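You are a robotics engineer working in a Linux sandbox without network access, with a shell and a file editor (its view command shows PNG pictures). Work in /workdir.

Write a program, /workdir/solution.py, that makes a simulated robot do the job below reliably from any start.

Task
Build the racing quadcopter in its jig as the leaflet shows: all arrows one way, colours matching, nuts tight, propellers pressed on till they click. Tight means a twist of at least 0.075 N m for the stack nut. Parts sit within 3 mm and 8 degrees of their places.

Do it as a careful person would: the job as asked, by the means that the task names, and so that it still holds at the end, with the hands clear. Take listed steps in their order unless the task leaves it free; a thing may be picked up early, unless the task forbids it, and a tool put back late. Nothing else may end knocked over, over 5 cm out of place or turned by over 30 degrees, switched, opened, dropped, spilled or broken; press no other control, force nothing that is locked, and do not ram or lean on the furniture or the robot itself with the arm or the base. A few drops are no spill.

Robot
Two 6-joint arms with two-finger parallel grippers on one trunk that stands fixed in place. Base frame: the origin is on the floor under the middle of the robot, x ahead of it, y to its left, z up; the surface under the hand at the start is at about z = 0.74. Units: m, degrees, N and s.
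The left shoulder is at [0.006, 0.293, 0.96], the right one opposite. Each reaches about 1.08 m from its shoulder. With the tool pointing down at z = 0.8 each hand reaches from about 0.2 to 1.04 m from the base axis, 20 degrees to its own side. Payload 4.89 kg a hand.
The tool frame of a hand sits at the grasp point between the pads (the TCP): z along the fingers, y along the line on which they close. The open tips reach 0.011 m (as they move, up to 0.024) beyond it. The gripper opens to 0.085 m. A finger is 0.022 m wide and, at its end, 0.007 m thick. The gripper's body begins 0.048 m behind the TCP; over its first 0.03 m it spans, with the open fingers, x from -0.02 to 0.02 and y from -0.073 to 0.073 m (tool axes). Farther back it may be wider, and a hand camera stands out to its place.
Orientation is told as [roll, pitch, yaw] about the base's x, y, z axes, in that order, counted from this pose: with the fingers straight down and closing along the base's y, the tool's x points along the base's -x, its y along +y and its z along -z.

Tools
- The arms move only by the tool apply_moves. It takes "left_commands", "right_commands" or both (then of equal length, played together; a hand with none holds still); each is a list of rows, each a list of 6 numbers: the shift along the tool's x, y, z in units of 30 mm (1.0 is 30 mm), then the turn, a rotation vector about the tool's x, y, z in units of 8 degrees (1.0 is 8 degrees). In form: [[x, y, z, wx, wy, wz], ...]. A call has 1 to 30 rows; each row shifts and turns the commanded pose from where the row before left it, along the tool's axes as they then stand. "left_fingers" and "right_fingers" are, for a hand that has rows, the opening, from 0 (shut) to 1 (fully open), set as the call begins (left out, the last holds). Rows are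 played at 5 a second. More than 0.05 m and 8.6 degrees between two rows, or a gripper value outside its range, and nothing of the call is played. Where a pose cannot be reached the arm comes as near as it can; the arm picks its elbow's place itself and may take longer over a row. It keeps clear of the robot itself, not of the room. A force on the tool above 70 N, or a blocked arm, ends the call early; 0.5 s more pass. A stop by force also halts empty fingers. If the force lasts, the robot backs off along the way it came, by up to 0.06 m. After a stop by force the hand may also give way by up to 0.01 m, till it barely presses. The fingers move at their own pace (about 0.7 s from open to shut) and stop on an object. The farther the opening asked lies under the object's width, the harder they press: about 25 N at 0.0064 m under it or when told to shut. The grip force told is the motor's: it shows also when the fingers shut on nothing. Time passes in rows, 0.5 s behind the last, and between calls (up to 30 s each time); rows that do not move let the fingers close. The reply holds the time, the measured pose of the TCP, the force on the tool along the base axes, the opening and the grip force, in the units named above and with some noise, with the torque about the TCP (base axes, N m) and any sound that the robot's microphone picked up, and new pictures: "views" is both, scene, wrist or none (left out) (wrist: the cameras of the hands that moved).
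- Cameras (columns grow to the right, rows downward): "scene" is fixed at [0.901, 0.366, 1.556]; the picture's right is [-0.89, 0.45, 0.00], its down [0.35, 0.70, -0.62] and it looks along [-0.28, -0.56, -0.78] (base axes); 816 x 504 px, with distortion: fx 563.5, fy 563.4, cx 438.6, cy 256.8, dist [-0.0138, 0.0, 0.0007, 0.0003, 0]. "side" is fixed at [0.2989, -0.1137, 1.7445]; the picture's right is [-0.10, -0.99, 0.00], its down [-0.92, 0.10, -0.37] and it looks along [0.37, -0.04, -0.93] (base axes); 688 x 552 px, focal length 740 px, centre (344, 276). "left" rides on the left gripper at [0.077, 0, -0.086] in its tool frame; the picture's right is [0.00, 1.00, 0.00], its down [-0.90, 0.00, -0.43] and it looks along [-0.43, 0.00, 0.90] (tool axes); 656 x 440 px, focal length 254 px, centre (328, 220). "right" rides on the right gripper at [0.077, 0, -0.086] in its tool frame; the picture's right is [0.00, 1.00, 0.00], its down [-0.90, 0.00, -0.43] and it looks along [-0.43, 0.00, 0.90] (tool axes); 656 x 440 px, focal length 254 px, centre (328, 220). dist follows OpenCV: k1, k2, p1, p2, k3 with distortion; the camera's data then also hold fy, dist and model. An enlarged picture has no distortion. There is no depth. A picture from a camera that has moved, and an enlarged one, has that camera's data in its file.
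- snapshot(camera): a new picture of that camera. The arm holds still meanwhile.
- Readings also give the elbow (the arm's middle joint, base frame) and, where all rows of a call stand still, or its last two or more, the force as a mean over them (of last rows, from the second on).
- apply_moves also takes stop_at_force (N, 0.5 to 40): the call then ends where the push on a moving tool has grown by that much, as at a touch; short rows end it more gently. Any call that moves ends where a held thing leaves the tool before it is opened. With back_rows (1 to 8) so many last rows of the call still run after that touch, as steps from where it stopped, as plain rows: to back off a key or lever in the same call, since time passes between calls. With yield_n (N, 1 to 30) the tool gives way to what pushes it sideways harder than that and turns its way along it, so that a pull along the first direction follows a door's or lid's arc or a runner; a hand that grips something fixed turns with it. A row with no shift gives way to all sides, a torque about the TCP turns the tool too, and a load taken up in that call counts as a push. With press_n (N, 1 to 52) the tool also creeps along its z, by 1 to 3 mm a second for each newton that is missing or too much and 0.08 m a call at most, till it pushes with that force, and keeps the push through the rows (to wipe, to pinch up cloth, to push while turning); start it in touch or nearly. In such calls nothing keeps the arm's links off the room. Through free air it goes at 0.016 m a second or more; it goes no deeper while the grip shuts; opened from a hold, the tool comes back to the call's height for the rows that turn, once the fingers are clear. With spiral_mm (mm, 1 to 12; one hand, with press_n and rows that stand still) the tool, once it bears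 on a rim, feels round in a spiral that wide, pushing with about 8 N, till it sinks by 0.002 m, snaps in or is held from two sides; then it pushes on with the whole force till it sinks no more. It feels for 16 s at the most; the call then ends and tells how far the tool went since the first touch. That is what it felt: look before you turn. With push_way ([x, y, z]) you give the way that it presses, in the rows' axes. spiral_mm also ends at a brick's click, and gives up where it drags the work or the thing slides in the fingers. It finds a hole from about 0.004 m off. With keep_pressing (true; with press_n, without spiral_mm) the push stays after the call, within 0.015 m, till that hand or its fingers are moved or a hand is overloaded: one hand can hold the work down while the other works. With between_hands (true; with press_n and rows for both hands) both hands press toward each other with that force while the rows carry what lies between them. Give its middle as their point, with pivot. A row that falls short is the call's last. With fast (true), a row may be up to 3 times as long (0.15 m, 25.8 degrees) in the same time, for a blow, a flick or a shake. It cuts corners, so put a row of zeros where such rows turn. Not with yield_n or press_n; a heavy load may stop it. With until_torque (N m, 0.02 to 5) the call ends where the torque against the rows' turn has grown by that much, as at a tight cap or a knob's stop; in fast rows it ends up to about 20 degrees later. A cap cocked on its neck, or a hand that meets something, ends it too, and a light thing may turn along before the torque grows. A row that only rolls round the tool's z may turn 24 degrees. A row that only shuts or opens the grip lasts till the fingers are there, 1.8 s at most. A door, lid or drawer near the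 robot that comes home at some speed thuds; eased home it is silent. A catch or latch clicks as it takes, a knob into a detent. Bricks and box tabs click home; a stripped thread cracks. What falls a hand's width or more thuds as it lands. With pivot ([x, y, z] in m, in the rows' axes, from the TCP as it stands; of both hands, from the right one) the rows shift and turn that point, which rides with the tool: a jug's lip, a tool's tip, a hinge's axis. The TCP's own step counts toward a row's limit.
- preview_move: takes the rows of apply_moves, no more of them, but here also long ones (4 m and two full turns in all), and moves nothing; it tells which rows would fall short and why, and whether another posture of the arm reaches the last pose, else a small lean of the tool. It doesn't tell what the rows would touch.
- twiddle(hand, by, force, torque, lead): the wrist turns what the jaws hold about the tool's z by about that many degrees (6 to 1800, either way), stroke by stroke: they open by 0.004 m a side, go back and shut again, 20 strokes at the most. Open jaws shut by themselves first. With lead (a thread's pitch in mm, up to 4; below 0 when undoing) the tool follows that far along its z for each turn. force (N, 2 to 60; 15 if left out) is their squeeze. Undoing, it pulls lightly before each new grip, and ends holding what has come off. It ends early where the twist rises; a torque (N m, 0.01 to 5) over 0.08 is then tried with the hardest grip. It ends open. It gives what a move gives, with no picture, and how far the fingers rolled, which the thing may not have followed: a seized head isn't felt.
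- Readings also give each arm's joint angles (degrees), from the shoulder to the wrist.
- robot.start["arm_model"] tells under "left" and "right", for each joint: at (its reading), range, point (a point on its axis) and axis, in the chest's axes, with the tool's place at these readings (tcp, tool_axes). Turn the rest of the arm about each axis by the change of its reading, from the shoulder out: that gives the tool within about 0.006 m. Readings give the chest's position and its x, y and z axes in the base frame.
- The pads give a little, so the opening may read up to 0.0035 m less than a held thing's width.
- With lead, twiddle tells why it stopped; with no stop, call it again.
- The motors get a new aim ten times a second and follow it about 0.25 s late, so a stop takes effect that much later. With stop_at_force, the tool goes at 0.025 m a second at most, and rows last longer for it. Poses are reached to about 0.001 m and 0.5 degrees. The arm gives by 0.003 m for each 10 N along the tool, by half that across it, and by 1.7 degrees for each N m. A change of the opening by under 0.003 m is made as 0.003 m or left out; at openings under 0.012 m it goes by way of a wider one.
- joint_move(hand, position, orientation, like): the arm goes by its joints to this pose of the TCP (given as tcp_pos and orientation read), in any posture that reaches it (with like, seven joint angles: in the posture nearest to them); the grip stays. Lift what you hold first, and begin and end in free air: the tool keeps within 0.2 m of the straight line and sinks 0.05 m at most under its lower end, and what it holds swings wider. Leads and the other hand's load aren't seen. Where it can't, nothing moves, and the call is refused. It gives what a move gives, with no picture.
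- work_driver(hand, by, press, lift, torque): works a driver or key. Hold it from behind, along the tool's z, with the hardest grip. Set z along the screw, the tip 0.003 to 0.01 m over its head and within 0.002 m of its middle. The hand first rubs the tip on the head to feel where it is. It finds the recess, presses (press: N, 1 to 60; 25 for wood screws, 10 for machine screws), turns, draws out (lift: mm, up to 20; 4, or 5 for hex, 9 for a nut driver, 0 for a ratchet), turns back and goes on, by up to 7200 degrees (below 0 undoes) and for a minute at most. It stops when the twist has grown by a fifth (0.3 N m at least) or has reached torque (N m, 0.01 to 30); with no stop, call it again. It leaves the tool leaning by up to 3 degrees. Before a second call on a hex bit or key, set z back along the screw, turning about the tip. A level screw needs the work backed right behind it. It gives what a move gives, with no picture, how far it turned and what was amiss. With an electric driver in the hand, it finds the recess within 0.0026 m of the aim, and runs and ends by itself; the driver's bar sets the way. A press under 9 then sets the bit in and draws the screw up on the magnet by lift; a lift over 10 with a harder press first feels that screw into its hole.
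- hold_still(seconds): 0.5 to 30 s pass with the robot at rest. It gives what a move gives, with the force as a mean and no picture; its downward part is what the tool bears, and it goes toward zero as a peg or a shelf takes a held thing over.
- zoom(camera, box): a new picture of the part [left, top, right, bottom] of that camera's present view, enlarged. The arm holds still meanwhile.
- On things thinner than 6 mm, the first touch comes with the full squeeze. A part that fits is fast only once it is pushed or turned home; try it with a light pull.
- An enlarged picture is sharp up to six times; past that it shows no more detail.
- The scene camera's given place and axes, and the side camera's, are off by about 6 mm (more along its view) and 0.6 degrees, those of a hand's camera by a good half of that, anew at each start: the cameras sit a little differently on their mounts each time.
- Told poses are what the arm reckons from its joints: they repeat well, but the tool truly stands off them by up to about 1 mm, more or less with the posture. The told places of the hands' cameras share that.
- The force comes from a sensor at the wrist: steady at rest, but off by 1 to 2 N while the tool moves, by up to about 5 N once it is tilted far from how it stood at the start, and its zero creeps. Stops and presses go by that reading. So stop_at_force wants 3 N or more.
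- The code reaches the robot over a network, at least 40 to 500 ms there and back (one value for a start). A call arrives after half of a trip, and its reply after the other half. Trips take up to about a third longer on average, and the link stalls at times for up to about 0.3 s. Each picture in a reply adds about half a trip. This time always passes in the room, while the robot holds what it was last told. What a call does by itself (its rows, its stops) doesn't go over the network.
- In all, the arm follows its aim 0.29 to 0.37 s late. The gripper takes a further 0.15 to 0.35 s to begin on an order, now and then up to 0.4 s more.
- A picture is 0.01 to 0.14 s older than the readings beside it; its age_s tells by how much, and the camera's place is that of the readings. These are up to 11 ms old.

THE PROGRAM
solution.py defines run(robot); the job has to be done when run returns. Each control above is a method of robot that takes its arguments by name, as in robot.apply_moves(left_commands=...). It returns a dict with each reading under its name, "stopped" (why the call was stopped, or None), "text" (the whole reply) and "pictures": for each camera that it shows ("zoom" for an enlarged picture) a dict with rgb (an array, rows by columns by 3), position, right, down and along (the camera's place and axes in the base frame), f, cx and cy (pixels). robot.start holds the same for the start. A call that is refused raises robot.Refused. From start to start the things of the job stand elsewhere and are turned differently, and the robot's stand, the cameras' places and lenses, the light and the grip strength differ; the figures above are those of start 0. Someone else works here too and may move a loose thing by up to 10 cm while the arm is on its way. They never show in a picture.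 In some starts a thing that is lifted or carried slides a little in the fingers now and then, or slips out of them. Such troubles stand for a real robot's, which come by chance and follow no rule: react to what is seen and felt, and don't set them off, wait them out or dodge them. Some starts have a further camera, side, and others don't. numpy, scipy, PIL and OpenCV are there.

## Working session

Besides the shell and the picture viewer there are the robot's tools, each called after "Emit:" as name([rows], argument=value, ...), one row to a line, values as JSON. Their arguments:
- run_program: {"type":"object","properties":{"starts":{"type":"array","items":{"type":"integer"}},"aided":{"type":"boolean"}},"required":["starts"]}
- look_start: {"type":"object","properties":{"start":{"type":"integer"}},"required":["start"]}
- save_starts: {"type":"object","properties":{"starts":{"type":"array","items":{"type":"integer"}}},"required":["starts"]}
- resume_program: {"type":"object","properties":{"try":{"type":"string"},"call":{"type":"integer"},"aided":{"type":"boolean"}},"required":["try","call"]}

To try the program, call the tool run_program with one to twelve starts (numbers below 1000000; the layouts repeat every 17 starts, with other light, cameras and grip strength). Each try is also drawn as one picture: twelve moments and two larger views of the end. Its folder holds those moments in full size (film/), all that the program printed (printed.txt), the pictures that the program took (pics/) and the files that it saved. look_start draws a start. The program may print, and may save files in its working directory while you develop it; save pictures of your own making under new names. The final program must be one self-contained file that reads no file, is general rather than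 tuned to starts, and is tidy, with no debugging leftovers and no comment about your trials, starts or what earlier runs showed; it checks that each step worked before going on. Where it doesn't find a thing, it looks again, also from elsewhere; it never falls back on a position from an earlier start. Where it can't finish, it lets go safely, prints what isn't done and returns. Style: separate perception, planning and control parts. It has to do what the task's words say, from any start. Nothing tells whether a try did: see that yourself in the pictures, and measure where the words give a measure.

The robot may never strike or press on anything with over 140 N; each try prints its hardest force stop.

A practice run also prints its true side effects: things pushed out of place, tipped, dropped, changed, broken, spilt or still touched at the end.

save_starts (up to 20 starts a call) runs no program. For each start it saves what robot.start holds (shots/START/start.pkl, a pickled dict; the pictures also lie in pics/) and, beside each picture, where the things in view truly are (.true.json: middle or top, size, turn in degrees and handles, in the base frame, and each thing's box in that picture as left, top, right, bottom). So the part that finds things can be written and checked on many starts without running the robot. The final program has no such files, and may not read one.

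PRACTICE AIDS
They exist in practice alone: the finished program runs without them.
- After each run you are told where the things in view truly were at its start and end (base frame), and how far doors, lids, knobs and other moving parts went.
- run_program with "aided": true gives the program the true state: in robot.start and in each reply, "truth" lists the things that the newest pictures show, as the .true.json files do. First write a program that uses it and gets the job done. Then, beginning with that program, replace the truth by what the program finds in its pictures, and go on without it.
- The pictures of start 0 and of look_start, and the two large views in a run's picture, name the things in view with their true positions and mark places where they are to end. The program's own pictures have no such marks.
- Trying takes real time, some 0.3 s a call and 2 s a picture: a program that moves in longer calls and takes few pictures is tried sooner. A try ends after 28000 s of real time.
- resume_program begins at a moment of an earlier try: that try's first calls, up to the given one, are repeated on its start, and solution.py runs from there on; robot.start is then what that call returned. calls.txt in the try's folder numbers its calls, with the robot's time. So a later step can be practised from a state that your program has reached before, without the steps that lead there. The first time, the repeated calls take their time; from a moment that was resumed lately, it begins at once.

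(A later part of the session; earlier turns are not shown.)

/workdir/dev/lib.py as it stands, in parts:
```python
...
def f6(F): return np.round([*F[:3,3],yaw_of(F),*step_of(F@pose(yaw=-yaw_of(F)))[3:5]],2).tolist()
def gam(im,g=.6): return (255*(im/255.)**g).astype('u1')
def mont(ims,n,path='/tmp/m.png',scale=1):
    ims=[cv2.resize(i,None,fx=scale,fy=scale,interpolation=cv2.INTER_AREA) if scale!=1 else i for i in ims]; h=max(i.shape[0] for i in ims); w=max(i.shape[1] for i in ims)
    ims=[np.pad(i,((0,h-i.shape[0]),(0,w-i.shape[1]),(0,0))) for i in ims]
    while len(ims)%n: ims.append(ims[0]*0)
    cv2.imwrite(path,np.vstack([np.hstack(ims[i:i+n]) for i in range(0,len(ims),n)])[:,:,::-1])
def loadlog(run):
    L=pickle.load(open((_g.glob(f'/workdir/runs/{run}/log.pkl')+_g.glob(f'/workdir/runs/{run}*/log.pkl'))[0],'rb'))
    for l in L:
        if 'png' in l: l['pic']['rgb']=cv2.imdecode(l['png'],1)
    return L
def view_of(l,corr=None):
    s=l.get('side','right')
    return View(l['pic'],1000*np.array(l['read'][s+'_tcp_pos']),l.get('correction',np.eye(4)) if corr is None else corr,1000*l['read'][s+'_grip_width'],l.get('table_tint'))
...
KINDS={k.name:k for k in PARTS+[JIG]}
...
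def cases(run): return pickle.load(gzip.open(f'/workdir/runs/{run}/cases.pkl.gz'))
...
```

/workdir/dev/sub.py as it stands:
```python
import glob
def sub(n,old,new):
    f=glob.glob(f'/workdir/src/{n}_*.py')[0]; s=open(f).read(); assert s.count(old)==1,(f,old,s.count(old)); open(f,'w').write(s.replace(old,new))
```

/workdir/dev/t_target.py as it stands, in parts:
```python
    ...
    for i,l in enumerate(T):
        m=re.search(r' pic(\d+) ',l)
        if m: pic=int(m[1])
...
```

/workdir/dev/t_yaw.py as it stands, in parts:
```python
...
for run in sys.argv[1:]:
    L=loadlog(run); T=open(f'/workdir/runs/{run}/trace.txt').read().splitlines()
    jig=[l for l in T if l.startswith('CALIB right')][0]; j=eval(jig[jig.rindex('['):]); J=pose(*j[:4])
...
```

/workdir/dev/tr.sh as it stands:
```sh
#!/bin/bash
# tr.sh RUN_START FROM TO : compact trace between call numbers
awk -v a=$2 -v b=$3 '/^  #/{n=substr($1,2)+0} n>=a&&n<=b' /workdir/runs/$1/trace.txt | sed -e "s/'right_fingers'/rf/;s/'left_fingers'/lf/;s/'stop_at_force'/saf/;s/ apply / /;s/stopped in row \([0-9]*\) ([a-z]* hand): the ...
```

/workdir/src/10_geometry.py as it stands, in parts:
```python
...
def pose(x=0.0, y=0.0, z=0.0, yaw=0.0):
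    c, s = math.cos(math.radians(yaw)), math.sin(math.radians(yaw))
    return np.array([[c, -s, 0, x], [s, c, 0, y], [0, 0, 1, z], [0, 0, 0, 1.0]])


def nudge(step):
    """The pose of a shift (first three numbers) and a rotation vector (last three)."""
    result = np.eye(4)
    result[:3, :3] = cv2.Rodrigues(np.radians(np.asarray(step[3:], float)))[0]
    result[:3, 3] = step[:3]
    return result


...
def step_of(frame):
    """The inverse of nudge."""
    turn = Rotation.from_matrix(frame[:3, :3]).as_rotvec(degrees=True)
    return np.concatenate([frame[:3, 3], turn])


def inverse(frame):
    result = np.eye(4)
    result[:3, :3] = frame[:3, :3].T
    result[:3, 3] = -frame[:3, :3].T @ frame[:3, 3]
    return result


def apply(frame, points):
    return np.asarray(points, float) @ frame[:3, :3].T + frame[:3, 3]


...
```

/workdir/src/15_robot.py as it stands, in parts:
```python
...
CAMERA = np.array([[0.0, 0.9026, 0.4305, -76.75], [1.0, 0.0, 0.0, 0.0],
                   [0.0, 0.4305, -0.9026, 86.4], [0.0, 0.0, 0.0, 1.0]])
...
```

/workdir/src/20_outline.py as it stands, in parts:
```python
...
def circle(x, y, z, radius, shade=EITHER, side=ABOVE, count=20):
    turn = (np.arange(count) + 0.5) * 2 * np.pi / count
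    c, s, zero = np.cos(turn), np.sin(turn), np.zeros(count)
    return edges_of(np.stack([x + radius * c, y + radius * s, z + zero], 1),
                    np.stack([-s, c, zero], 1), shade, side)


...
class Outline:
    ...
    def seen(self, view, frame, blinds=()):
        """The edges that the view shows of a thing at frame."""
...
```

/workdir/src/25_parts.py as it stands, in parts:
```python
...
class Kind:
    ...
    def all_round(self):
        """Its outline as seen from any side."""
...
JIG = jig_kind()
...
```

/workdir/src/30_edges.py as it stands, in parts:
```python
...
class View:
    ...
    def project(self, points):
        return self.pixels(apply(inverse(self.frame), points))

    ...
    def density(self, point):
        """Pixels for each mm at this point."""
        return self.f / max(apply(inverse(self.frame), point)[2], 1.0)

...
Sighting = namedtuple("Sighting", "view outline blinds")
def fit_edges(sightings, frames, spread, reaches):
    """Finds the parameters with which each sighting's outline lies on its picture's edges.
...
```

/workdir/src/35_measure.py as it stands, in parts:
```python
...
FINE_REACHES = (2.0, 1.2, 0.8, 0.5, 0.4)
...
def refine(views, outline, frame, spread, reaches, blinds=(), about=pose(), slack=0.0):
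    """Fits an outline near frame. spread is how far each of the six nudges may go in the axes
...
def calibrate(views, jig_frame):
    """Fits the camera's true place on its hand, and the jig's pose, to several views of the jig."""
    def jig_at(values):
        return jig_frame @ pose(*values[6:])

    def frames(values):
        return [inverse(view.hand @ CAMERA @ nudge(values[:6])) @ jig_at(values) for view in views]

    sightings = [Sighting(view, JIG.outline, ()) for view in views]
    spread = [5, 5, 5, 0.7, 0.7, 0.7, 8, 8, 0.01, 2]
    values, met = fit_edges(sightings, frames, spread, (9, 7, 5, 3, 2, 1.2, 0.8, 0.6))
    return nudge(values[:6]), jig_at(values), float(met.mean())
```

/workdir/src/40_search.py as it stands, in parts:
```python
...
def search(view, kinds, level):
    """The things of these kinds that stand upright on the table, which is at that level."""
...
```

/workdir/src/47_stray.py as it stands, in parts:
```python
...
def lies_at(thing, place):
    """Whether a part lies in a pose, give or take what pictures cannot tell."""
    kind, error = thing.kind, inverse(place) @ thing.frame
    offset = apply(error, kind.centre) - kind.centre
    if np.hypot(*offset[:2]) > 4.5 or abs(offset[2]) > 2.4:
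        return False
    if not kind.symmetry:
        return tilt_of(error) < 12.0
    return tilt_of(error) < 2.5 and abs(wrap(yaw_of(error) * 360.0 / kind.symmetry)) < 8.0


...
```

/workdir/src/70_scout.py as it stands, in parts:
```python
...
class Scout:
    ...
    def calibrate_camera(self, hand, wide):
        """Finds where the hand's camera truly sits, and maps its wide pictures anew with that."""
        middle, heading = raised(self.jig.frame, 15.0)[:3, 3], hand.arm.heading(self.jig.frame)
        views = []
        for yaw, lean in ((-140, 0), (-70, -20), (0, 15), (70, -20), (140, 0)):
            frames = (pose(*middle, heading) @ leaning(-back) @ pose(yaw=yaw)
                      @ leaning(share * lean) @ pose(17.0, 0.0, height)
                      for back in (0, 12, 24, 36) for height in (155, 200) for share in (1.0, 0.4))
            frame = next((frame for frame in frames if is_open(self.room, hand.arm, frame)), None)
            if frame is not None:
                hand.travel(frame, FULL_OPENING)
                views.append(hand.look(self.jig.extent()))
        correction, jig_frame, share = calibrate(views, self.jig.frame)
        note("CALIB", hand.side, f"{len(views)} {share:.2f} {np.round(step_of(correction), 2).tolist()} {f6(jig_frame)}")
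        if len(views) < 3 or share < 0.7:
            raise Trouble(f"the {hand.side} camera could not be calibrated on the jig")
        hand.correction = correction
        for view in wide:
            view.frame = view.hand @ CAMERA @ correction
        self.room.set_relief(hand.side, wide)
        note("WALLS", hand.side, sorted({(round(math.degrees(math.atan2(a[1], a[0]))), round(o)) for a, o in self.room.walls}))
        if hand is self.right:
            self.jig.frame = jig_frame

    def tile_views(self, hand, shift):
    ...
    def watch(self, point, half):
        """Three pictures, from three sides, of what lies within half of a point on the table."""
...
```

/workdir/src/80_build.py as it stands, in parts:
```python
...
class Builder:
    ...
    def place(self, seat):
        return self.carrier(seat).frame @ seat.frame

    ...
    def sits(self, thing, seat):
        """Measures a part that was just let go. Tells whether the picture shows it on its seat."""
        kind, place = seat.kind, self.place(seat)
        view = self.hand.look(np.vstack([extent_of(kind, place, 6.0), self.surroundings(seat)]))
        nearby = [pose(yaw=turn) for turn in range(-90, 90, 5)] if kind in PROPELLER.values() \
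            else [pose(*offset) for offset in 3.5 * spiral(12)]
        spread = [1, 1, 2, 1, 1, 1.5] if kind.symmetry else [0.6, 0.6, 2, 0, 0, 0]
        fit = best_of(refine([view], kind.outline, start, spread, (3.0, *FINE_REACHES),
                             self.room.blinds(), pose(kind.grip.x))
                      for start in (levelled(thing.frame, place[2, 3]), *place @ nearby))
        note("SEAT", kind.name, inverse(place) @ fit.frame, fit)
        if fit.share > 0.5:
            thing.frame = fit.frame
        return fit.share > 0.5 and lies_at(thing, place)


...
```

```bash
cd /workdir; grep -n "sleeve" runs/032_start100/trace.txt | cut -c1-170 | head -40; for s in 103 107; do grep -n "SEAT.*sleeve" runs/032_start$s/trace.txt | cut -c1-170; done; grep -n "def sleeve_kind" -A22 src/25_parts.py
```

```text
83:STOCK spacer sleeve [0.98, 0.95, 0.94, 0.94, 0.73, 0.68]
318:CONFIRM spacer sleeve [0.14, -0.74, 0.0, 0.0, 0.0, 0.0] share 0.96 sup 70
334:CASE spacer sleeve 0
335:LOCATE spacer sleeve [557.74, -74.35, 741.92, 151.0, -1.99, 2.75] tilt 3 edges 0.20 filled 0.53 before 0.00 share 0.72 sup 78
336:PLAN spacer sleeve 0
337:RESCUE spacer sleeve right [555.54, -73.52, 767.48, 1.17, -1.8, -7.25] [520.78, -66.59, 765.63, 24.21, 1.64, -3.65] 6 cant 0 out 0
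356:CASE spacer sleeve 1
357:LOCATE spacer sleeve [527.0, -66.11, 738.49, -132.03, -2.23, 1.19] tilt 3 edges 0.14 filled 0.57 before 0.00 share 0.69 sup 55
364:CASE spacer sleeve 2
365:LOCATE spacer sleeve [519.7, -68.58, 752.71, 40.96, 28.68, 171.61] tilt 174 edges 0.22 filled 0.20 before 0.00 share 0.84 sup 83
368:CONFIRM spacer sleeve [-0.08, -1.48, -0.0, 0.0, 0.0, 0.0] share 0.36 sup -47
379:CASE spacer sleeve 3
380:LOCATE spacer sleeve [526.7, -65.93, 750.73, -153.62, 165.58, -65.56] tilt 178 edges 0.19 filled 0.55 before 0.00 share 0.71 sup 73
387:CASE spacer sleeve 4
388:LOCATE spacer sleeve [519.72, -68.21, 753.98, -69.88, 43.92, 163.59] tilt 169 edges 0.17 filled 0.17 before 0.00 share 0.79 sup 67
389:PLAN spacer sleeve 1
390:RESCUE spacer sleeve right [520.49, -68.73, 767.81, 159.91, 0.69, -0.87] [521.98, -66.04, 765.98, 24.21, 0.0, 0.0] 10 cant 0 out 0
409:CASE spacer sleeve 5
410:LOCATE spacer sleeve [521.95, -68.13, 750.05, 97.69, 134.2, -116.31] tilt 178 edges 0.13 filled 0.57 before 0.00 share 0.68 sup 51
417:CASE spacer sleeve 6
418:LOCATE spacer sleeve [515.03, -70.44, 752.73, -23.88, 175.95, 14.36] tilt 177 edges 0.22 filled 0.20 before 0.00 share 0.94 sup 86
421:CONFIRM spacer sleeve [2.48, -0.68, -0.0, 0.0, 0.0, 0.0] share 0.29 sup -59
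432:CASE spacer sleeve 7
433:LOCATE spacer sleeve [521.87, -68.08, 738.64, 163.56, -0.03, 0.56] tilt 1 edges 0.20 filled 0.57 before 0.00 share 0.72 sup 78
436:CONFIRM spacer sleeve [1.8, -0.23, 0.0, 0.0, 0.0, 0.0] share 0.92 sup 62
441:GRASP spacer sleeve [-0.24, 0.21, 0.0, 0.0, -0.0, 0.0] share 1.00 sup 53
445:HELD spacer sleeve [0.0, -0.04, -0.08, 0.0, -0.0, -0.0] share 1.00 sup 53
450:DEPTH spacer sleeve [0.58, -0.4, 0.02, -0.12, 0.0, 0.1]
454:SEAT spacer sleeve [0.1, 0.4, 0.73, 0.0, 0.0, 0.0] share 0.98 sup 49
463:CONFIRM spacer sleeve [-0.06, -0.8, 0.0, 0.0, 0.0, 0.0] share 1.00 sup 78
468:GRASP spacer sleeve [-0.62, 0.22, -0.0, 0.0, 0.0, 0.0] share 0.94 sup 45
472:HELD spacer sleeve [0.09, -0.07, -0.19, 0.0, 0.0, -0.0] share 0.98 sup 51
477:DEPTH spacer sleeve [-0.07, -0.03, -0.2, -0.05, -0.2, -0.1]
481:SEAT spacer sleeve [-0.43, -0.46, 1.6, 0.0, 0.0, 0.0] share 0.91 sup 43
490:CONFIRM spacer sleeve [0.48, -0.69, 0.0, 0.0, 0.0, 0.0] share 0.99 sup 74
495:GRASP spacer sleeve [0.08, -0.33, -0.0, 0.0, -0.0, 0.0] share 1.00 sup 53
499:HELD spacer sleeve [0.0, 0.0, 0.04, -0.0, -0.0, 0.0] share 1.00 sup 53
503:DEPTH spacer sleeve [0.63, 0.41, -0.16, 0.13, -0.0, 0.1]
507:SEAT spacer sleeve [0.82, -1.22, 2.63, 0.0, 0.0, 0.0] share 0.95 sup 50
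514:CASE spacer sleeve 8
352:SEAT spacer sleeve [1.11, -1.26, 2.05, 0.0, 0.0, 0.0] share 0.95 sup 52
379:SEAT spacer sleeve [-0.28, -0.7, 1.54, 0.0, 0.0, 0.0] share 0.96 sup 51
406:SEAT spacer sleeve [0.38, -0.89, 1.55, 0.0, 0.0, 0.0] share 0.98 sup 55
434:SEAT spacer sleeve [-0.07, -1.03, 2.54, 0.0, 0.0, 0.0] share 0.87 sup 42
338:SEAT spacer sleeve [0.92, -0.42, 1.66, 0.0, 0.0, 0.0] share 0.97 sup 53
367:SEAT spacer sleeve [-0.3, -0.65, 1.73, 0.0, 0.0, 0.0] share 0.98 sup 54
393:SEAT spacer sleeve [0.83, -1.06, 2.46, 0.0, 0.0, 0.0] share 0.92 sup 47
428:SEAT spacer sleeve [0.01, 0.01, -0.1, 0.0, 0.0, 0.0] share 0.98 sup 51
253:def sleeve_kind():
254-    pieces = [circle(0, 0, 12.0, 2.75, DARKER, count=32),
255-              circle(0, 0, 11.9, 6.05, side=FAR, count=32),
256-              circle(0, 0, 0.1, 6.15, side=NEAR, count=24)]
257-    return Kind("spacer sleeve", "grey", Outline(pieces, [(0, 0, 6.2, 1.0, 11.0)]),
258-                [drum(0, 0, 6.2, 0, 12)], symmetry=0, grip=Grip(0.0, 12.4, 1.8, ANY_TURN),
259-                holds=pinches(0.0, 6.0, 12.4, ANY_TURN) + flat_pinches(12.0),
260-                underside=bores([(0, 0)], 2.75, DARKER, 32))
261-
262-
263-def nut_kind():
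264-    pieces = [circle(0, 0, 13.0, 2.73, DARKER, count=32),
265-              circle(0, 0, 13.0, 7.62, side=FAR, count=40),
266-              circle(0, 0, 2.8, 7.8, side=NEAR, count=24)]
267-    return Kind("stack nut", "purple", Outline(pieces, [(0, 0, 7.83, 4.0, 11.0)]),
268-                [drum(0, 0, 7.9, 0, 13)], symmetry=0, grip=Grip(0.0, 15.7, 3.0, ANY_TURN),
269-                holds=pinches(0.0, 7.5, 15.7, ANY_TURN) + flat_pinches(13.0),
270-                underside=bores([(0, 0)], 2.73, DARKER, 32) + bores([(0, 0)], 5.2),
271-                body=[drum(0, 0, 5.3, 0, 3), drum(0, 0, 7.8, 3, 13)])
272-
273-
274-def propeller_kind(colour, twist):
275-    blade = [(10, 3.55, 2.8), (16, 4.95, 3.05), (24, 7.2, 3.55), (32, 7.65, 3.3), (40, 7.2, 2.7),
```

```bash
cd /workdir; grep -h "CALIB" runs/032_start10[0-7]/trace.txt | cut -c1-150; dev/tr.sh 032_start100 312 336 200
```

```text
CALIB right 5 0.89 [-0.2, 2.12, -2.94, 0.07, 0.54, -0.5] [664.26, -182.34, 739.17, -101.86, 0.0, 0.0]
CALIB left 5 0.94 [-0.02, -2.13, 2.94, -0.13, -0.2, -0.09] [665.11, -181.23, 739.17, -102.69, 0.0, 0.0]
CALIB right 5 0.95 [3.59, 0.41, 4.3, 0.31, -0.03, 0.62] [664.08, -182.05, 739.67, -102.9, 0.0, 0.0]
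CALIB left 5 0.98 [1.7, 2.13, 7.48, -0.14, 0.1, -0.32] [664.33, -182.0, 739.67, -102.74, 0.0, 0.0]
CALIB right 5 0.95 [-3.56, 0.29, 2.15, -0.22, -0.02, 0.0] [664.96, -181.73, 740.67, -102.54, 0.0, 0.0]
CALIB left 5 0.98 [-0.43, -1.05, 4.84, 0.08, -0.03, 0.66] [664.37, -181.46, 740.67, -103.24, 0.0, 0.0]
CALIB right 5 0.98 [4.0, 2.64, 5.47, -0.18, 0.25, -0.34] [714.43, -181.36, 739.77, -102.26, 0.0, 0.0]
CALIB left 5 0.98 [1.59, 3.3, 2.82, -0.37, -0.32, 0.3] [714.48, -181.41, 739.77, -102.82, 0.0, 0.0]
CALIB right 5 0.95 [0.58, 2.32, -1.87, 0.0, -0.06, -0.35] [663.73, -180.68, 739.37, -102.71, 0.0, 0.0]
CALIB left 5 0.96 [-0.76, 2.14, -0.91, -0.15, -0.18, 0.49] [664.18, -182.39, 739.37, -103.29, 0.0, 0.0]
CALIB right 5 0.99 [-1.38, 0.69, 2.81, -0.39, -0.15, 0.14] [664.43, -181.4, 740.37, -102.69, 0.0, 0.0]
CALIB left 5 0.98 [-0.57, -2.35, 4.78, -0.07, 0.18, 0.11] [664.15, -181.02, 740.37, -102.57, 0.0, 0.0]
CALIB right 5 0.99 [0.88, -1.3, -4.37, 0.05, -0.23, 0.12] [664.02, -181.65, 739.77, -103.12, 0.0, 0.0]
CALIB left 5 0.95 [-2.68, -2.03, -2.84, -0.04, 0.23, -0.1] [663.9, -181.16, 739.77, -102.09, 0.0, 0.0]
CALIB right 5 0.87 [0.69, 0.16, 1.51, 0.08, -0.24, 0.2] [714.11, -281.06, 741.47, -102.88, 0.0, 0.0]
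CALIB left 5 0.95 [0.18, 0.05, 0.06, 0.4, 0.37, -0.36] [713.86, -281.16, 741.47, -102.43, 0.0, 0.0]
  #312 t=543.9 r 4 {rf: 0.334} p=[521.7,-66.1,768.1] o=[0.2,0.2,23.8] F=[0.5,-0.2,1.3] w=28.7
  #313 t=545.4 r 4  p=[522.0,-66.1,813.0] o=[0.2,0.2,23.8] F=[0.0,-0.5,0.2] w=28.7
  #314 t=546.4 r 2  p=[521.4,-66.3,872.4] o=[0.2,0.2,23.8] F=[0.4,-0.3,0.4] w=28.7
  #315 t=548.5 r 7 {rf: 1.0} p=[614.5,96.1,932.7] o=[-0.2,19.1,0.4] F=[-0.2,-0.6,1.4] w=85.1
  #316 pic109 right f=839.7
  #317 t=550.9 r 8 {rf: 1.0} p=[455.4,-66.6,987.6] o=[0.3,-22.5,-0.4] F=[1.0,-1.5,0.3] w=85.1
  #318 pic110 right f=1097.6
  #319 t=553.3 r 8 {rf: 1.0} p=[616.0,-225.9,932.8] o=[0.0,19.0,0.0] F=[0.3,0.0,1.3] w=85.1
  #320 pic111 right f=853.9
CASE spacer sleeve 5
LOCATE spacer sleeve [521.95,-68.13,750.05,97.69,134.2,-116.31] tilt 178 edges 0.13 filled 0.57 before 0.00 share 0.68 sup 51
  #321 t=569.9 r 8 {rf: 1.0} p=[752.3,-32.3,940.9] o=[0.0,17.4,0.1] F=[-0.2,-0.5,1.4] w=85.1
  #322 pic112 right f=406.4
  #323 t=572.3 r 8 {rf: 1.0} p=[596.6,-181.1,987.6] o=[0.1,-22.6,0.1] F=[1.2,-1.2,-0.4] w=85.1
  #324 pic113 right f=448.0
  #325 t=574.7 r 8 {rf: 1.0} p=[757.8,-341.5,932.6] o=[-0.1,19.3,0.0] F=[0.1,-0.4,1.0] w=85.1
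  #326 pic114 right f=398.6
CASE spacer sleeve 6
LOCATE spacer sleeve [515.03,-70.44,752.73,-23.88,175.95,14.36] tilt 177 edges 0.22 filled 0.20 before 0.00 share 0.94 sup 86
  #327 t=585.1 r 13 {rf: 0.24} p=[515.0,-71.3,819.6] o=[-0.3,-0.1,48.0] F=[0.7,-1.1,0.8] w=19.9
  #328 pic115 right f=1523.4
CONFIRM spacer sleeve [2.48,-0.68,-0.0,0.0,0.0,0.0] share 0.29 sup -59
  #329 t=587.7 r 8 {rf: 1.0} p=[507.8,-70.9,1001.1] o=[0.1,9.0,-0.1] F=[0.7,-0.3,0.0] w=85.1
  #330 pic116 right f=467.3
  #331 t=589.5 r 5 {rf: 1.0} p=[647.8,-70.7,1000.9] o=[0.1,9.1,0.0] F=[0.2,-0.3,1.0] w=85.1
  #332 pic117 right f=467.9
  #333 t=591.6 r 6 {rf: 1.0} p=[609.2,89.1,932.1] o=[-0.1,19.0,0.1] F=[-0.2,-0.3,1.2] w=85.1
  #334 pic118 right f=840.1
  #335 t=594.2 r 8 {rf: 1.0} p=[448.7,-71.2,988.6] o=[0.1,-22.3,0.1] F=[0.6,-1.1,-0.9] w=85.1
  #336 pic119 right f=1089.6
```

```bash
cd /workdir; sed -n 314,327p runs/032_start100/trace.txt | cut -c1-170; export OMP_NUM_THREADS=1; cat > /tmp/a.py <<'E'
exec(open('/workdir/dev/lib.py').read())
run='032_start100'; C,P=cases(run); L=loadlog(run)
ims=[]
for ci,p in ((5,[521.9,-68.1,739.2]),(6,[521.9,-68.1,739.2]),(8,[649.5,-158,778])):
  c=C[ci]; kind=KINDS[c['kind']]
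  V=[view_of(L[p]) for p in c['pics']]
  for v in V:
    F=pose(*p); u=v.project(apply(F,kind.centre)).astype(int); h=int(22*v.density(F[:3,3]))
    sl=np.s_[max(0,u[1]-h):u[1]+h,max(0,u[0]-h):u[0]+h]
    im=cv2.resize(gam(v.rgb,.8)[sl],(300,300),interpolation=cv2.INTER_CUBIC)
    e=kind.all_round.seen(v,F)
    for q in (v.project(apply(F,e.points))-u+h+.5)*150/h: cv2.circle(im,(int(q[0]),int(q[1])),1,(0,255,0),-1)
    ims.append(im)
mont(ims,3)
E
python3 /tmp/a.py
```

```text
  #242 t=369.8 apply r 8 {'right_fingers': 1.0} p=[756.9, -341.7, 932.3] o=[0.0, 19.3, 0.1] F=[-0.3, -0.1, 1.6] w=85.1 g=0.1
  #243 pic87 right f=397.3
  #244 t=373.1 apply r 12 {'right_fingers': 0.24} p=[522.1, -125.7, 820.9] o=[-0.2, 0.0, 45.0] F=[0.4, -0.2, 0.7] w=19.9 g=0.1
  #245 pic88 right f=1523.4
CONFIRM spacer sleeve [0.14, -0.74, 0.0, 0.0, 0.0, 0.0] share 0.96 sup 70
  #246 t=374.4 apply r 2  p=[521.2, -126.4, 781.8] o=[0.0, 0.0, 44.9] F=[-0.1, -0.3, 1.1] w=19.9 g=0.1
  #247 t=376.0 apply r 5 {'stop_at_force': 5.0} p=[521.2, -126.5, 766.0] o=[0.0, 0.0, 44.9] F=[-0.2, -0.1, 1.1] w=19.9 g=0.1
  #248 t=377.9 apply r 4 {'right_fingers': 0.0} p=[521.2, -126.5, 766.1] o=[0.0, 0.0, 44.9] F=[-0.1, -0.1, 1.0] w=0.0 g=35.6
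  #249 t=379.8 apply r 4 {'right_fingers': 0.24} p=[521.2, -126.5, 766.1] o=[0.0, 0.0, 44.9] F=[0.1, 0.3, 1.0] w=19.9 g=0.0
  #250 t=380.9 apply r 2  p=[521.5, -126.3, 820.4] o=[-0.1, 0.0, 44.9] F=[0.1, -0.2, -0.3] w=19.9 g=0.1
  #251 t=382.9 apply r 7 {'right_fingers': 1.0} p=[514.3, -126.5, 1001.8] o=[0.1, 8.9, 0.1] F=[-0.2, -0.1, 0.4] w=85.1 g=0.0
  #252 pic89 right f=467.9
  #253 t=385.6 apply r 5 {'right_fingers': 1.0} p=[653.7, -127.5, 1002.2] o=[0.2, 9.0, 0.2] F=[-0.2, 0.3, 0.3] w=85.1 g=0.0
  #254 pic90 right f=469.4
```

View /tmp/m.png

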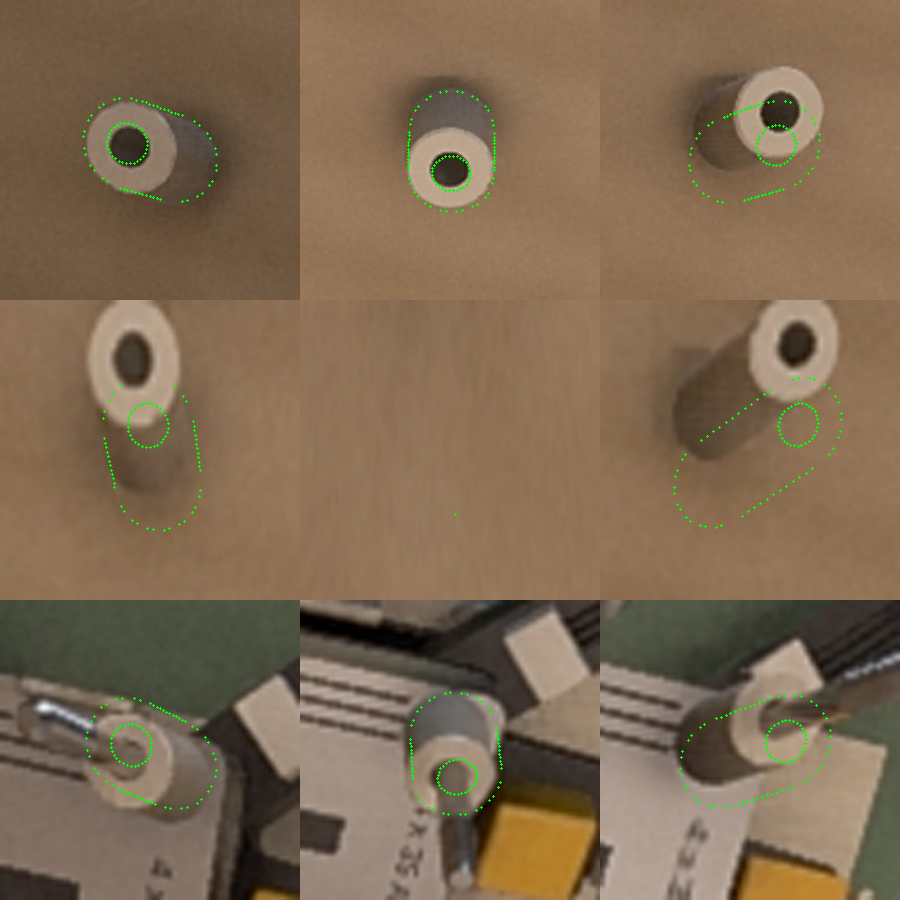

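```bash
cd /workdir; grep -n "pic\|CALIB" runs/032_start100/trace.txt | head -34 | cut -c1-60 | tr '\n' ' '; export OMP_NUM_THREADS=1; cat > dev/t_calib.py <<'E'
exec(open('/workdir/dev/lib.py').read())
import re,glob
def calib_sets(run):
    T=open(f'/workdir/runs/{run}/trace.txt').read().split('\n'); L=loadlog(run); out=[]; pics=[]
    for l in T:
        m=re.search(r' pic(\d+) ',l)
        if m: pics.append(int(m[1]))
        if l.startswith('CALIB'):
            n=int(l.split()[2]); j=eval(l[l.rindex('['):]); c=eval(l[l.index('['):l.index(']')+1])
            out.append((l.split()[1],[view_of(L[p],np.eye(4)) for p in pics[-n:]],pose(*j[:4]),np.array(c),float(l.split()[3])))
    return out
E
cat > /tmp/a.py <<'E'
exec(open('/workdir/dev/t_calib.py').read())
for run in ('032_start100','032_start107','032_start101'):
  for side,V,J,c,s in calib_sets(run):
    print(run,side,s,c,f6(J)[:4])
    for k in range(3):
        t0=time.time(); rng=np.random.default_rng(k)
        corr,J2,sh=calibrate(V,J@pose(*rng.normal(0,1.5,2),0,rng.normal(0,.6))); print('    ',round(sh,2),step_of(corr),f6(J2)[:4],round(time.time()-t0,1))
E
python3 /tmp/a.py
```

```text
5:  #5 pic0 right f=253.8 7:  #7 pic1 right f=253.8 9:  #9 pic2 right f=253.8 10:  #10 pic3 right f=361.9 12:  #12 pic4 right f=403.3 16:  #16 pic5 right f=402.6 18:  #18 pic6 right f=437.6 20:  #20 pic7 right f=411.2 22:  #22 pic8 right f=549.9 24:  #24 pic9 right f=420.2 25:CALIB right 5 0.89 [-0.2, 2.12, -2.94, 0.07, 0.54, -0.5]  28:  #26 pic10 right f=586.9 30:  #28 pic11 right f=557.6 32:  #30 pic12 right f=545.9 34:  #32 pic13 right f=547.2 36:  #34 pic14 right f=549.9 38:  #36 pic15 right f=547.5 40:  #38 pic16 right f=556.2 42:  #40 pic17 right f=555.4 45:  #43 pic18 left f=253.8 47:  #45 pic19 left f=253.8 49:  #47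 pic20 left f=253.8 50:  #48 pic21 left f=360.7 52:  #50 pic22 left f=428.4 54:  #52 pic23 left f=527.6 56:  #54 pic24 left f=417.2 58:  #56 pic25 left f=438.0 60:  #58 pic26 left f=403.9 61:CALIB left 5 0.94 [-0.02, -2.13, 2.94, -0.13, -0.2, -0.09 64:  #60 pic27 left f=544.8 66:  #62 pic28 left f=544.8 68:  #64 pic29 left f=534.5 70:  #66 pic30 left f=553.7 72:  #68 pic31 left f=533.3 032_start100 right 0.89 [-0.2   2.12 -2.94  0.07  0.54 -0.5 ] [664.26, -182.34, 739.17, -101.86]
     0.89 [-0.22  2.13 -2.94  0.07  0.56 -0.54] [664.26, -182.34, 739.17, -101.82] 0.2
     0.89 [-0.22  2.13 -2.94  0.07  0.56 -0.53] [664.26, -182.34, 739.17, -101.83] 0.1
     0.89 [-0.21  2.12 -2.94  0.07  0.55 -0.51] [664.26, -182.34, 739.17, -101.85] 0.1
032_start100 left 0.94 [-0.02 -2.13  2.94 -0.13 -0.2  -0.09] [665.11, -181.23, 739.17, -102.69]
     0.94 [ 0.02 -2.14  2.94 -0.13 -0.21 -0.06] [665.11, -181.23, 739.17, -102.72] 0.2
     0.94 [ 0.04 -2.13  2.94 -0.13 -0.22 -0.05] [665.11, -181.23, 739.17, -102.73] 0.1
     0.94 [ 0.09 -2.13  2.94 -0.13 -0.24 -0.02] [665.12, -181.23, 739.17, -102.76] 0.1
032_start107 right 0.87 [ 0.69  0.16  1.51  0.08 -0.24  0.2 ] [714.11, -281.06, 741.47, -102.88]
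     0.87 [ 0.68  0.16  1.52  0.07 -0.24  0.2 ] [714.11, -281.06, 741.47, -102.87] 0.2
     0.87 [ 0.69  0.16  1.51  0.08 -0.24  0.2 ] [714.11, -281.06, 741.47, -102.88] 0.1
     0.87 [ 0.71  0.17  1.51  0.08 -0.25  0.22] [714.11, -281.06, 741.47, -102.9] 0.1
032_start107 left 0.95 [ 0.18  0.05  0.06  0.4   0.37 -0.36] [713.86, -281.16, 741.47, -102.43]
     0.94 [ 0.09  0.05  0.04  0.4   0.39 -0.39] [713.86, -281.15, 741.47, -102.4] 0.2
     0.95 [ 0.12  0.05  0.04  0.4   0.39 -0.38] [713.86, -281.15, 741.47, -102.41] 0.1
     0.95 [ 0.17  0.05  0.05  0.4   0.37 -0.37] [713.86, -281.16, 741.47, -102.42] 0.1
032_start101 right 0.95 [ 3.59  0.41  4.3   0.31 -0.03  0.62] [664.08, -182.05, 739.67, -102.9]
     0.95 [ 3.59  0.42  4.3   0.31 -0.03  0.62] [664.08, -182.05, 739.67, -102.9] 0.1
     0.95 [ 3.59  0.41  4.29  0.31 -0.03  0.63] [664.08, -182.05, 739.67, -102.9] 0.1
     0.95 [ 3.6   0.41  4.29  0.31 -0.04  0.63] [664.09, -182.05, 739.67, -102.91] 0.1
032_start101 left 0.98 [ 1.7   2.13  7.48 -0.14  0.1  -0.32] [664.33, -182.0, 739.67, -102.74]
     0.98 [ 1.68  2.12  7.48 -0.14  0.11 -0.34] [664.33, -182.0, 739.67, -102.72] 0.2
     0.98 [ 1.69  2.13  7.48 -0.14  0.11 -0.33] [664.33, -182.0, 739.67, -102.72] 0.1
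     0.98 [ 1.71  2.13  7.48 -0.14  0.1  -0.32] [664.33, -182.0, 739.67, -102.74] 0.1
```

```bash
cd /workdir; export OMP_NUM_THREADS=1; cat > /tmp/a.py <<'E'
exec(open('/workdir/dev/t_calib.py').read())
def calib2(views, jig_frame, slack):
    def jig_at(values): return jig_frame @ pose(*values[6:10])
    def frames(values):
        return [inverse(pose(*s) @ view.hand @ CAMERA @ nudge(values[:6])) @ jig_at(values) for view,s in zip(views,values[10:].reshape(-1,3))]
    sightings = [Sighting(view, JIG.outline, ()) for view in views]
    spread = [4, 4, 5, 0.5, 0.5, 0.5, 8, 8, 0.01, 2]+[slack]*(3*len(views))
    values, met = fit_edges(sightings, frames, spread, (9, 7, 5, 3, 2, 1.2, 0.8, 0.6))
    return nudge(values[:6]), jig_at(values), float(met.mean()), values[10:].reshape(-1,3)
for run in [f'032_start{n}' for n in range(100,108)]:
  side,V,J,c,s=calib_sets(run)[0]
  T=open(f'/workdir/runs/{run}/trace.txt').read(); L=loadlog(run)
  pics=[int(p) for p in re.findall(r' pic(\d+) ',T[T.rindex('STOCK'):])[:3]]
  W=[view_of(L[p],np.eye(4)) for p in pics]
  print(run,s,c,f6(J)[:4])
  corr,J2,sh=calibrate(V+W,J); print('    rigid+3',round(sh,2),step_of(corr),f6(J2)[:4])
  corr,J2,sh,sl=calib2(V+W,J,.4); print('    slack+3',round(sh,2),step_of(corr),f6(J2)[:4],np.abs(sl).max(0))
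  if run[-3:] in('100',): print(sl)
E
python3 /tmp/a.py
```

```text
032_start100 0.89 [-0.2   2.12 -2.94  0.07  0.54 -0.5 ] [664.26, -182.34, 739.17, -101.86]
    rigid+3 0.84 [ 0.15  1.21 -2.8  -0.14  0.27  0.39] [664.3, -182.28, 739.17, -102.77]
    slack+3 0.98 [ 0.49  2.8  -2.63  0.24  0.23  0.24] [664.37, -182.44, 739.17, -102.65] [0.92 0.44 0.76]
[[-0.03 -0.12 -0.18]
 [-0.64  0.25 -0.76]
 [ 0.19  0.04 -0.  ]
 [ 0.13 -0.43  0.49]
 [-0.15 -0.13  0.04]
 [ 0.28  0.44 -0.48]
 [-0.7   0.14 -0.09]
 [ 0.92 -0.19 -0.06]]
032_start101 0.95 [ 3.59  0.41  4.3   0.31 -0.03  0.62] [664.08, -182.05, 739.67, -102.9]
    rigid+3 0.96 [3.13 0.21 4.51 0.28 0.1  0.49] [664.08, -182.02, 739.67, -102.73]
    slack+3 0.99 [3.66 0.16 4.19 0.28 0.02 0.4 ] [664.05, -182.08, 739.67, -102.66] [0.3  0.49 0.44]
032_start102 0.95 [-3.56  0.29  2.15 -0.22 -0.02  0.  ] [664.96, -181.73, 740.67, -102.54]
    rigid+3 0.9 [-3.53  1.17  3.21 -0.08 -0.03  0.16] [664.69, -181.36, 740.67, -102.71]
    slack+3 0.99 [-3.25  0.7   2.45 -0.16 -0.11  0.09] [664.77, -181.71, 740.67, -102.67] [0.51 0.42 0.41]
032_start103 0.98 [ 4.    2.64  5.47 -0.18  0.25 -0.34] [714.43, -181.36, 739.77, -102.26]
    rigid+3 0.98 [ 4.7   2.28  5.67 -0.26  0.    0.03] [714.44, -181.44, 739.77, -102.69]
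    slack+3 0.99 [ 4.73  2.76  5.64 -0.15  0.03 -0.05] [714.41, -181.4, 739.77, -102.61] [0.28 0.39 0.24]
032_start104 0.95 [ 0.58  2.32 -1.87  0.   -0.06 -0.35] [663.73, -180.68, 739.37, -102.71]
    rigid+3 0.95 [-0.44  1.21 -1.62 -0.24  0.17 -0.32] [663.7, -180.69, 739.37, -102.69]
    slack+3 0.99 [-0.52  1.69 -1.63 -0.13  0.2  -0.33] [663.72, -180.66, 739.37, -102.65] [0.3  0.6  0.51]
032_start105 0.99 [-1.38  0.69  2.81 -0.39 -0.15  0.14] [664.43, -181.4, 740.37, -102.69]
    rigid+3 0.98 [-1.06  0.8   3.01 -0.37 -0.23  0.14] [664.42, -181.41, 740.38, -102.72]
    slack+3 0.99 [-1.25  0.96  2.92 -0.33 -0.19  0.12] [664.44, -181.39, 740.37, -102.69] [0.2  0.57 0.23]
032_start106 0.99 [ 0.88 -1.3  -4.37  0.05 -0.23  0.12] [664.02, -181.65, 739.77, -103.12]
    rigid+3 0.98 [ 0.6  -1.17 -4.29  0.08 -0.12 -0.13] [664.02, -181.67, 739.77, -102.84]
    slack+3 0.99 [ 0.22 -1.11 -4.31  0.09 -0.05 -0.13] [664.08, -181.6, 739.77, -102.83] [0.19 0.64 0.52]
032_start107 0.87 [ 0.69  0.16  1.51  0.08 -0.24  0.2 ] [714.11, -281.06, 741.47, -102.88]
    rigid+3 0.86 [ 0.39  1.23  2.26  0.36 -0.11 -0.18] [714.19, -280.75, 741.47, -102.46]
    slack+3 0.98 [-0.38  0.98  1.76  0.22 -0.01 -0.13] [714.26, -280.64, 741.47, -102.5] [0.92 0.42 0.93]
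```

```bash
cd /workdir; export OMP_NUM_THREADS=1; cat > /tmp/e.py <<'E'
exec(open('/workdir/dev/sub.py').read())
sub('35','''    """Fits the camera's true place on its hand, and the jig's pose, to several views of the jig."""
    def jig_at(values):
        return jig_frame @ pose(*values[6:])

    def frames(values):
        return [inverse(view.hand @ CAMERA @ nudge(values[:6])) @ jig_at(values) for view in views]

    sightings = [Sighting(view, JIG.outline, ()) for view in views]
    spread = [5, 5, 5, 0.7, 0.7, 0.7, 8, 8, 0.01, 2]
''','''    """Fits the camera's true place on its hand, and the jig's pose, to several views of the jig.

    In each of them the hand may stand a little off its told place."""
    def jig_at(values):
        return jig_frame @ pose(*values[6:8], yaw=values[8])

    def frames(values):
        return [inverse(pose(*error) @ view.hand @ CAMERA @ nudge(values[:6])) @ jig_at(values)
                for view, error in zip(views, values[9:].reshape(-1, 3))]

    sightings = [Sighting(view, JIG.outline, ()) for view in views]
    spread = [4, 4, 5, 0.5, 0.5, 0.5, 8, 8, 2] + [0.4] * 3 * len(views)
''')
sub('70','''        correction, jig_frame, share = calibrate(views, self.jig.frame)''','''        if hand is self.right:
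            views += self.watch(middle, JIG.reach)
        correction, jig_frame, share = calibrate(views, self.jig.frame)''')
E
python3 /tmp/e.py; cat > /tmp/a.py <<'E'
exec(open('/workdir/dev/t_calib.py').read())
print(JIG.reach)
for run in [f'032_start{n}' for n in range(100,108)]:
  S=calib_sets(run); side,V,J,c,s=S[0]
  T=open(f'/workdir/runs/{run}/trace.txt').read(); L=loadlog(run)
  pics=[int(p) for p in re.findall(r' pic(\d+) ',T[T.rindex('STOCK'):])[:3]]
  W=[view_of(L[p],np.eye(4)) for p in pics]
  corr,J2,sh=calibrate(V+W,J@pose(3,-3,0,.7)); cl,Jl,shl=calibrate(S[1][1],J2)
  out=[]
  for cc in (nudge(c),corr):
    ys=[]
    for p,name in re.findall(r' pic(\d+) right.*\nGRASP (spacer sleeve|stack nut)',T):
        v=view_of(L[int(p)],cc); kind=KINDS[name]; F=pose(*v.hand[:2,3],J[2,3])
        f=refine([v],kind.outline,F,[2,2,.05,0,0,0],(3,*FINE_REACHES)); ys.append((inverse(v.hand)@f.frame)[:2,3])
    out.append(np.median(ys,0))
  print(run,round(sh,2),f6(J2)[3],'left',round(shl,2),f6(Jl)[3],step_of(cl)-S[1][3],'old',out[0],'new',out[1])
E
python3 /tmp/a.py
```

```text
140.47284435078546
032_start100 0.98 -102.64 left 0.98 -102.68 [-0.44  0.01 -0.04  0.05  0.08  0.04] old [ 0.   -0.31] new [ 0.28 -0.59]
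032_start101 0.99 -102.66 left 0.98 -102.91 [-0.14  0.04 -0.01  0.03 -0.02  0.17] old [-0.34 -0.29] new [-0.51 -0.01]
032_start102 0.99 -102.67 left 0.98 -102.83 [-1.24  0.22 -0.01  0.05  0.34 -0.29] old [ 0.12 -0.07] new [ 0.37 -0.01]
032_start103 0.99 -102.61 left 0.98 -102.54 [-0.81  0.19  0.03  0.05  0.23 -0.21] old [-0.11 -0.17] new [-0.1  0. ]
032_start104 0.99 -102.65 left 0.96 -102.95 [-0.27  0.42  0.39  0.12  0.13 -0.31] old [0.14 0.38] new [-0.31 -0.17]
032_start105 0.99 -102.69 left 0.98 -102.65 [ 0.45  0.14  0.1   0.04 -0.11  0.02] old [-0.13  0.15] new [0.02 0.21]
032_start106 0.99 -102.83 left 0.98 -102.62 [ 1.03 -0.56 -0.1  -0.1  -0.32  0.43] old [0.48 0.2 ] new [0.56 0.06]
032_start107 0.98 -102.5 left 0.98 -102.55 [-0.03 -0.2   0.08 -0.05 -0.06  0.12] old [0.05 0.69] new [0.59 0.32]
```

```bash
cd /workdir; cat > /tmp/e.py <<'E'
exec(open('/workdir/dev/sub.py').read())
sub('47','''    if np.hypot(*offset[:2]) > 4.5 or abs(offset[2]) > 2.4:
        return False''','''    if np.hypot(*offset[:2]) > 6.0 or abs(offset[2]) > (2.4 if kind.symmetry else 4.0):
        return False''')
sub('80','''else [0.6, 0.6, 2, 0, 0, 0]''','''else [1, 1, 0.5, 0, 0, 0]''')
E
python3 /tmp/e.py; cat > dev/t_stats.py <<'E'
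import re,sys,glob,numpy as np,collections
np.set_printoptions(suppress=True,precision=1,linewidth=170)
D=collections.defaultdict(list)
for f in [f for a in sys.argv[2:] for f in glob.glob(f'/workdir/runs/{a}*/trace.txt')]:
    for l in open(f):
        m=re.match(r'([A-Z]+) (?:red |blue )?(.*?) (\[.*?\])(?: share ([\d.]+))?',l)
        if m and re.fullmatch(sys.argv[1],m[1]): D[m[1],m[2]].append(eval(m[3])+[float(m[4] or 1)])
for k in sorted(D):
    a=np.array(D[k]); print(f'{k[0]:8}{k[1]:18}{len(a):3} mean',a[:,:6].mean(0),'maxabs',np.abs(a[:,:6]).max(0),'share min',np.sort(a[:,6])[:3]*100)
E
python3 dev/t_stats.py 'SEAT|DEPTH|HELD|TARGET|CONFIRM|GRASP' 032
```

```text
CONFIRM bottom plate        8 mean [-0.7  0.2  0.   0.2  0.   0. ] maxabs [3.  2.4 0.  1.  0.  0. ] share min [91. 91. 93.]
CONFIRM flight controller   7 mean [-0.3  0.1  0.   0.   0.   0. ] maxabs [1.  1.2 0.  0.2 0.  0. ] share min [98. 98. 98.]
CONFIRM motor arm          46 mean [-0.   0.1 -0.   0.1  0.   0. ] maxabs [2.9 4.2 0.  1.2 0.  0. ] share min [78. 81. 86.]
CONFIRM propeller          35 mean [ 0.2 -0.1  0.  -0.   0.   0. ] maxabs [1.6 1.8 0.  0.8 0.  0. ] share min [93. 94. 95.]
CONFIRM spacer sleeve      36 mean [0.2 0.3 0.  0.  0.  0. ] maxabs [2.5 3.2 0.  0.  0.  0. ] share min [29. 36. 88.]
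CONFIRM speed controller   12 mean [ 0.  -0.1  0.   0.1  0.   0. ] maxabs [3.6 1.  0.1 0.7 0.  0. ] share min [84. 99. 99.]
CONFIRM stack nut          33 mean [0.4 0.4 0.  0.  0.  0. ] maxabs [2.3 2.7 0.  0.  0.  0. ] share min [88. 89. 89.]
CONFIRM top plate           7 mean [-0.2  0.3  0.   0.1  0.   0. ] maxabs [0.7 1.2 0.  0.5 0.  0. ] share min [100. 100. 100.]
DEPTH   bottom plate        8 mean [-0.1  0.3  0.7  0.1  0.1  0.1] maxabs [0.5 0.8 1.1 0.2 0.3 0.2] share min [100. 100. 100.]
DEPTH   flight controller   7 mean [ 0.4 -0.  -0.2 -0.1  0.  -0.1] maxabs [0.6 0.5 0.6 0.3 0.2 0.2] share min [100. 100. 100.]
DEPTH   motor arm          32 mean [-0.   0.1  0.7 -0.  -0.   0. ] maxabs [0.8 1.  1.3 0.3 0.3 0.3] share min [100. 100. 100.]
DEPTH   propeller          28 mean [ 0.1  0.   0.9  0.  -0.  -0. ] maxabs [0.5 0.7 1.5 0.3 0.5 0.3] share min [100. 100. 100.]
DEPTH   spacer sleeve      31 mean [ 0.1 -0.   0.  -0.  -0.   0. ] maxabs [0.7 0.6 0.5 0.3 0.3 0.3] share min [100. 100. 100.]
DEPTH   speed controller    8 mean [ 0.3 -0.1  0.5  0.  -0.   0.1] maxabs [1.  0.4 0.8 0.3 0.3 0.3] share min [100. 100. 100.]
DEPTH   stack nut          28 mean [ 0.1 -0.   4.8  0.  -0.   0. ] maxabs [0.6 0.8 5.6 0.3 0.3 0.3] share min [100. 100. 100.]
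DEPTH   top plate           8 mean [-0.1  0.2 -0.1 -0.1 -0.1  0.1] maxabs [0.8 0.4 3.2 0.3 0.3 0.2] share min [100. 100. 100.]
GRASP   bottom plate        8 mean [-0.   0.1  0.  -0.1  0.   0. ] maxabs [0.7 0.8 0.  0.4 0.  0. ] share min [79. 83. 86.]
GRASP   flight controller   7 mean [-0.1  0.   0.  -0.1  0.   0. ] maxabs [0.7 0.2 0.  0.3 0.  0. ] share min [ 72. 100. 100.]
GRASP   motor arm          46 mean [-0.1 -0.2  0.   0.1  0.   0. ] maxabs [0.8 1.4 0.  0.8 0.  0. ] share min [65. 67. 71.]
GRASP   propeller          35 mean [-0.1 -0.1  0.  -0.   0.   0. ] maxabs [0.6 0.8 0.  0.2 0.  0. ] share min [73. 88. 89.]
GRASP   spacer sleeve      33 mean [-0.1  0.1  0.   0.   0.   0. ] maxabs [0.6 0.7 0.  0.  0.  0. ] share min [67. 76. 81.]
GRASP   speed controller   12 mean [-0.1 -0.1  0.   0.   0.   0. ] maxabs [1.  0.9 0.1 0.5 0.  0. ] share min [64. 75. 98.]
GRASP   stack nut          33 mean [0.1 0.1 0.  0.  0.  0. ] maxabs [0.9 0.7 0.  0.  0.  0. ] share min [89. 89. 95.]
GRASP   top plate           7 mean [ 0.1  0.1  0.  -0.   0.   0. ] maxabs [0.5 0.7 0.  0.5 0.  0. ] share min [97. 98. 99.]
HELD    bottom plate        8 mean [0.  0.1 0.1 0.  0.2 0. ] maxabs [0.3 0.2 1.1 0.3 0.4 0.4] share min [90. 93. 93.]
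HELD    flight controller   7 mean [-0.  -0.1  0.2  0.1  0.1  0.1] maxabs [0.1 0.7 1.  0.2 0.3 0.3] share min [98. 99. 99.]
HELD    motor arm          64 mean [ 0.  -0.  -0.1  0.   0.1 -0.1] maxabs [0.9 3.6 5.2 2.1 2.4 2.7] share min [86. 86. 86.]
HELD    propeller          28 mean [ 0.   0.   0.   0.   0.5 -0. ] maxabs [0.1 0.2 0.7 0.2 1.2 0.4] share min [89. 89. 91.]
HELD    spacer sleeve      31 mean [ 0.  0. -0.  0.  0.  0.] maxabs [0.1 0.1 0.2 0.  0.  0. ] share min [80. 83. 84.]
HELD    speed controller    8 mean [ 0.1  0.   0.   0.  -0.  -0. ] maxabs [0.7 0.2 0.8 0.1 0.2 0.4] share min [92. 95. 96.]
HELD    stack nut          28 mean [ 0. -0. -0.  0.  0.  0.] maxabs [0.1 0.1 0.2 0.  0.  0. ] share min [89. 90. 95.]
HELD    top plate           8 mean [-0.   0.  -0.6  0.   0.  -0.1] maxabs [0.1 0.  4.  0.2 0.2 0.3] share min [ 93.  99. 100.]
SEAT    bottom plate        8 mean [0.  0.1 0.8 0.  0.  0.1] maxabs [0.6 0.5 1.2 0.2 0.2 0.4] share min [92. 92. 93.]
SEAT    flight controller   7 mean [ 0.   0.1  0.5 -0.2 -0.1 -0. ] maxabs [0.7 0.4 0.8 0.5 0.2 0.2] share min [95. 97. 98.]
SEAT    motor arm          32 mean [ 0.   0.1  0.6 -0.  -0.   0. ] maxabs [0.7 1.1 1.6 0.5 0.5 0.9] share min [89. 90. 91.]
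SEAT    propeller          28 mean [-0.1  0.  -0.3 -6.3  0.1 -0.1] maxabs [  1.1   1.    1.8 179.9   1.    0.7] share min [91. 93. 93.]
SEAT    spacer sleeve      31 mean [ 0.3 -0.5  1.3  2.9  0.   0. ] maxabs [ 1.1  1.3  2.6 90.   0.   0. ] share min [71. 87. 88.]
SEAT    speed controller    8 mean [-0.   0.2  0.6 -0.   0.1 -0.2] maxabs [0.7 0.6 0.8 0.2 0.2 0.6] share min [99. 99. 99.]
SEAT    stack nut          28 mean [ 0.2 -0.8  1.3  0.   0.   0. ] maxabs [1.3 2.5 4.  0.  0.  0. ] share min [89. 91. 92.]
SEAT    top plate           7 mean [-0.  -0.  -0.1 -0.1 -0.  -0.4] maxabs [0.7 0.7 0.6 0.5 0.2 0.8] share min [91. 93. 94.]
TARGET  bottom plate      114 mean [-0.1  0.1  0.5  0.   0.   0. ] maxabs [1.9 2.4 1.2 1.6 0.  0. ] share min [73. 83. 83.]
TARGET  jig                 8 mean [-0.3  0.1  0.1 -0.   0.   0. ] maxabs [0.9 1.  0.4 0.1 0.  0. ] share min [ 97.  99. 100.]
TARGET  motor arm          28 mean [-1.   0.1  0.1 -0.6  0.   0. ] maxabs [3.  1.7 0.2 2.  0.  0. ] share min [75. 77. 84.]
```

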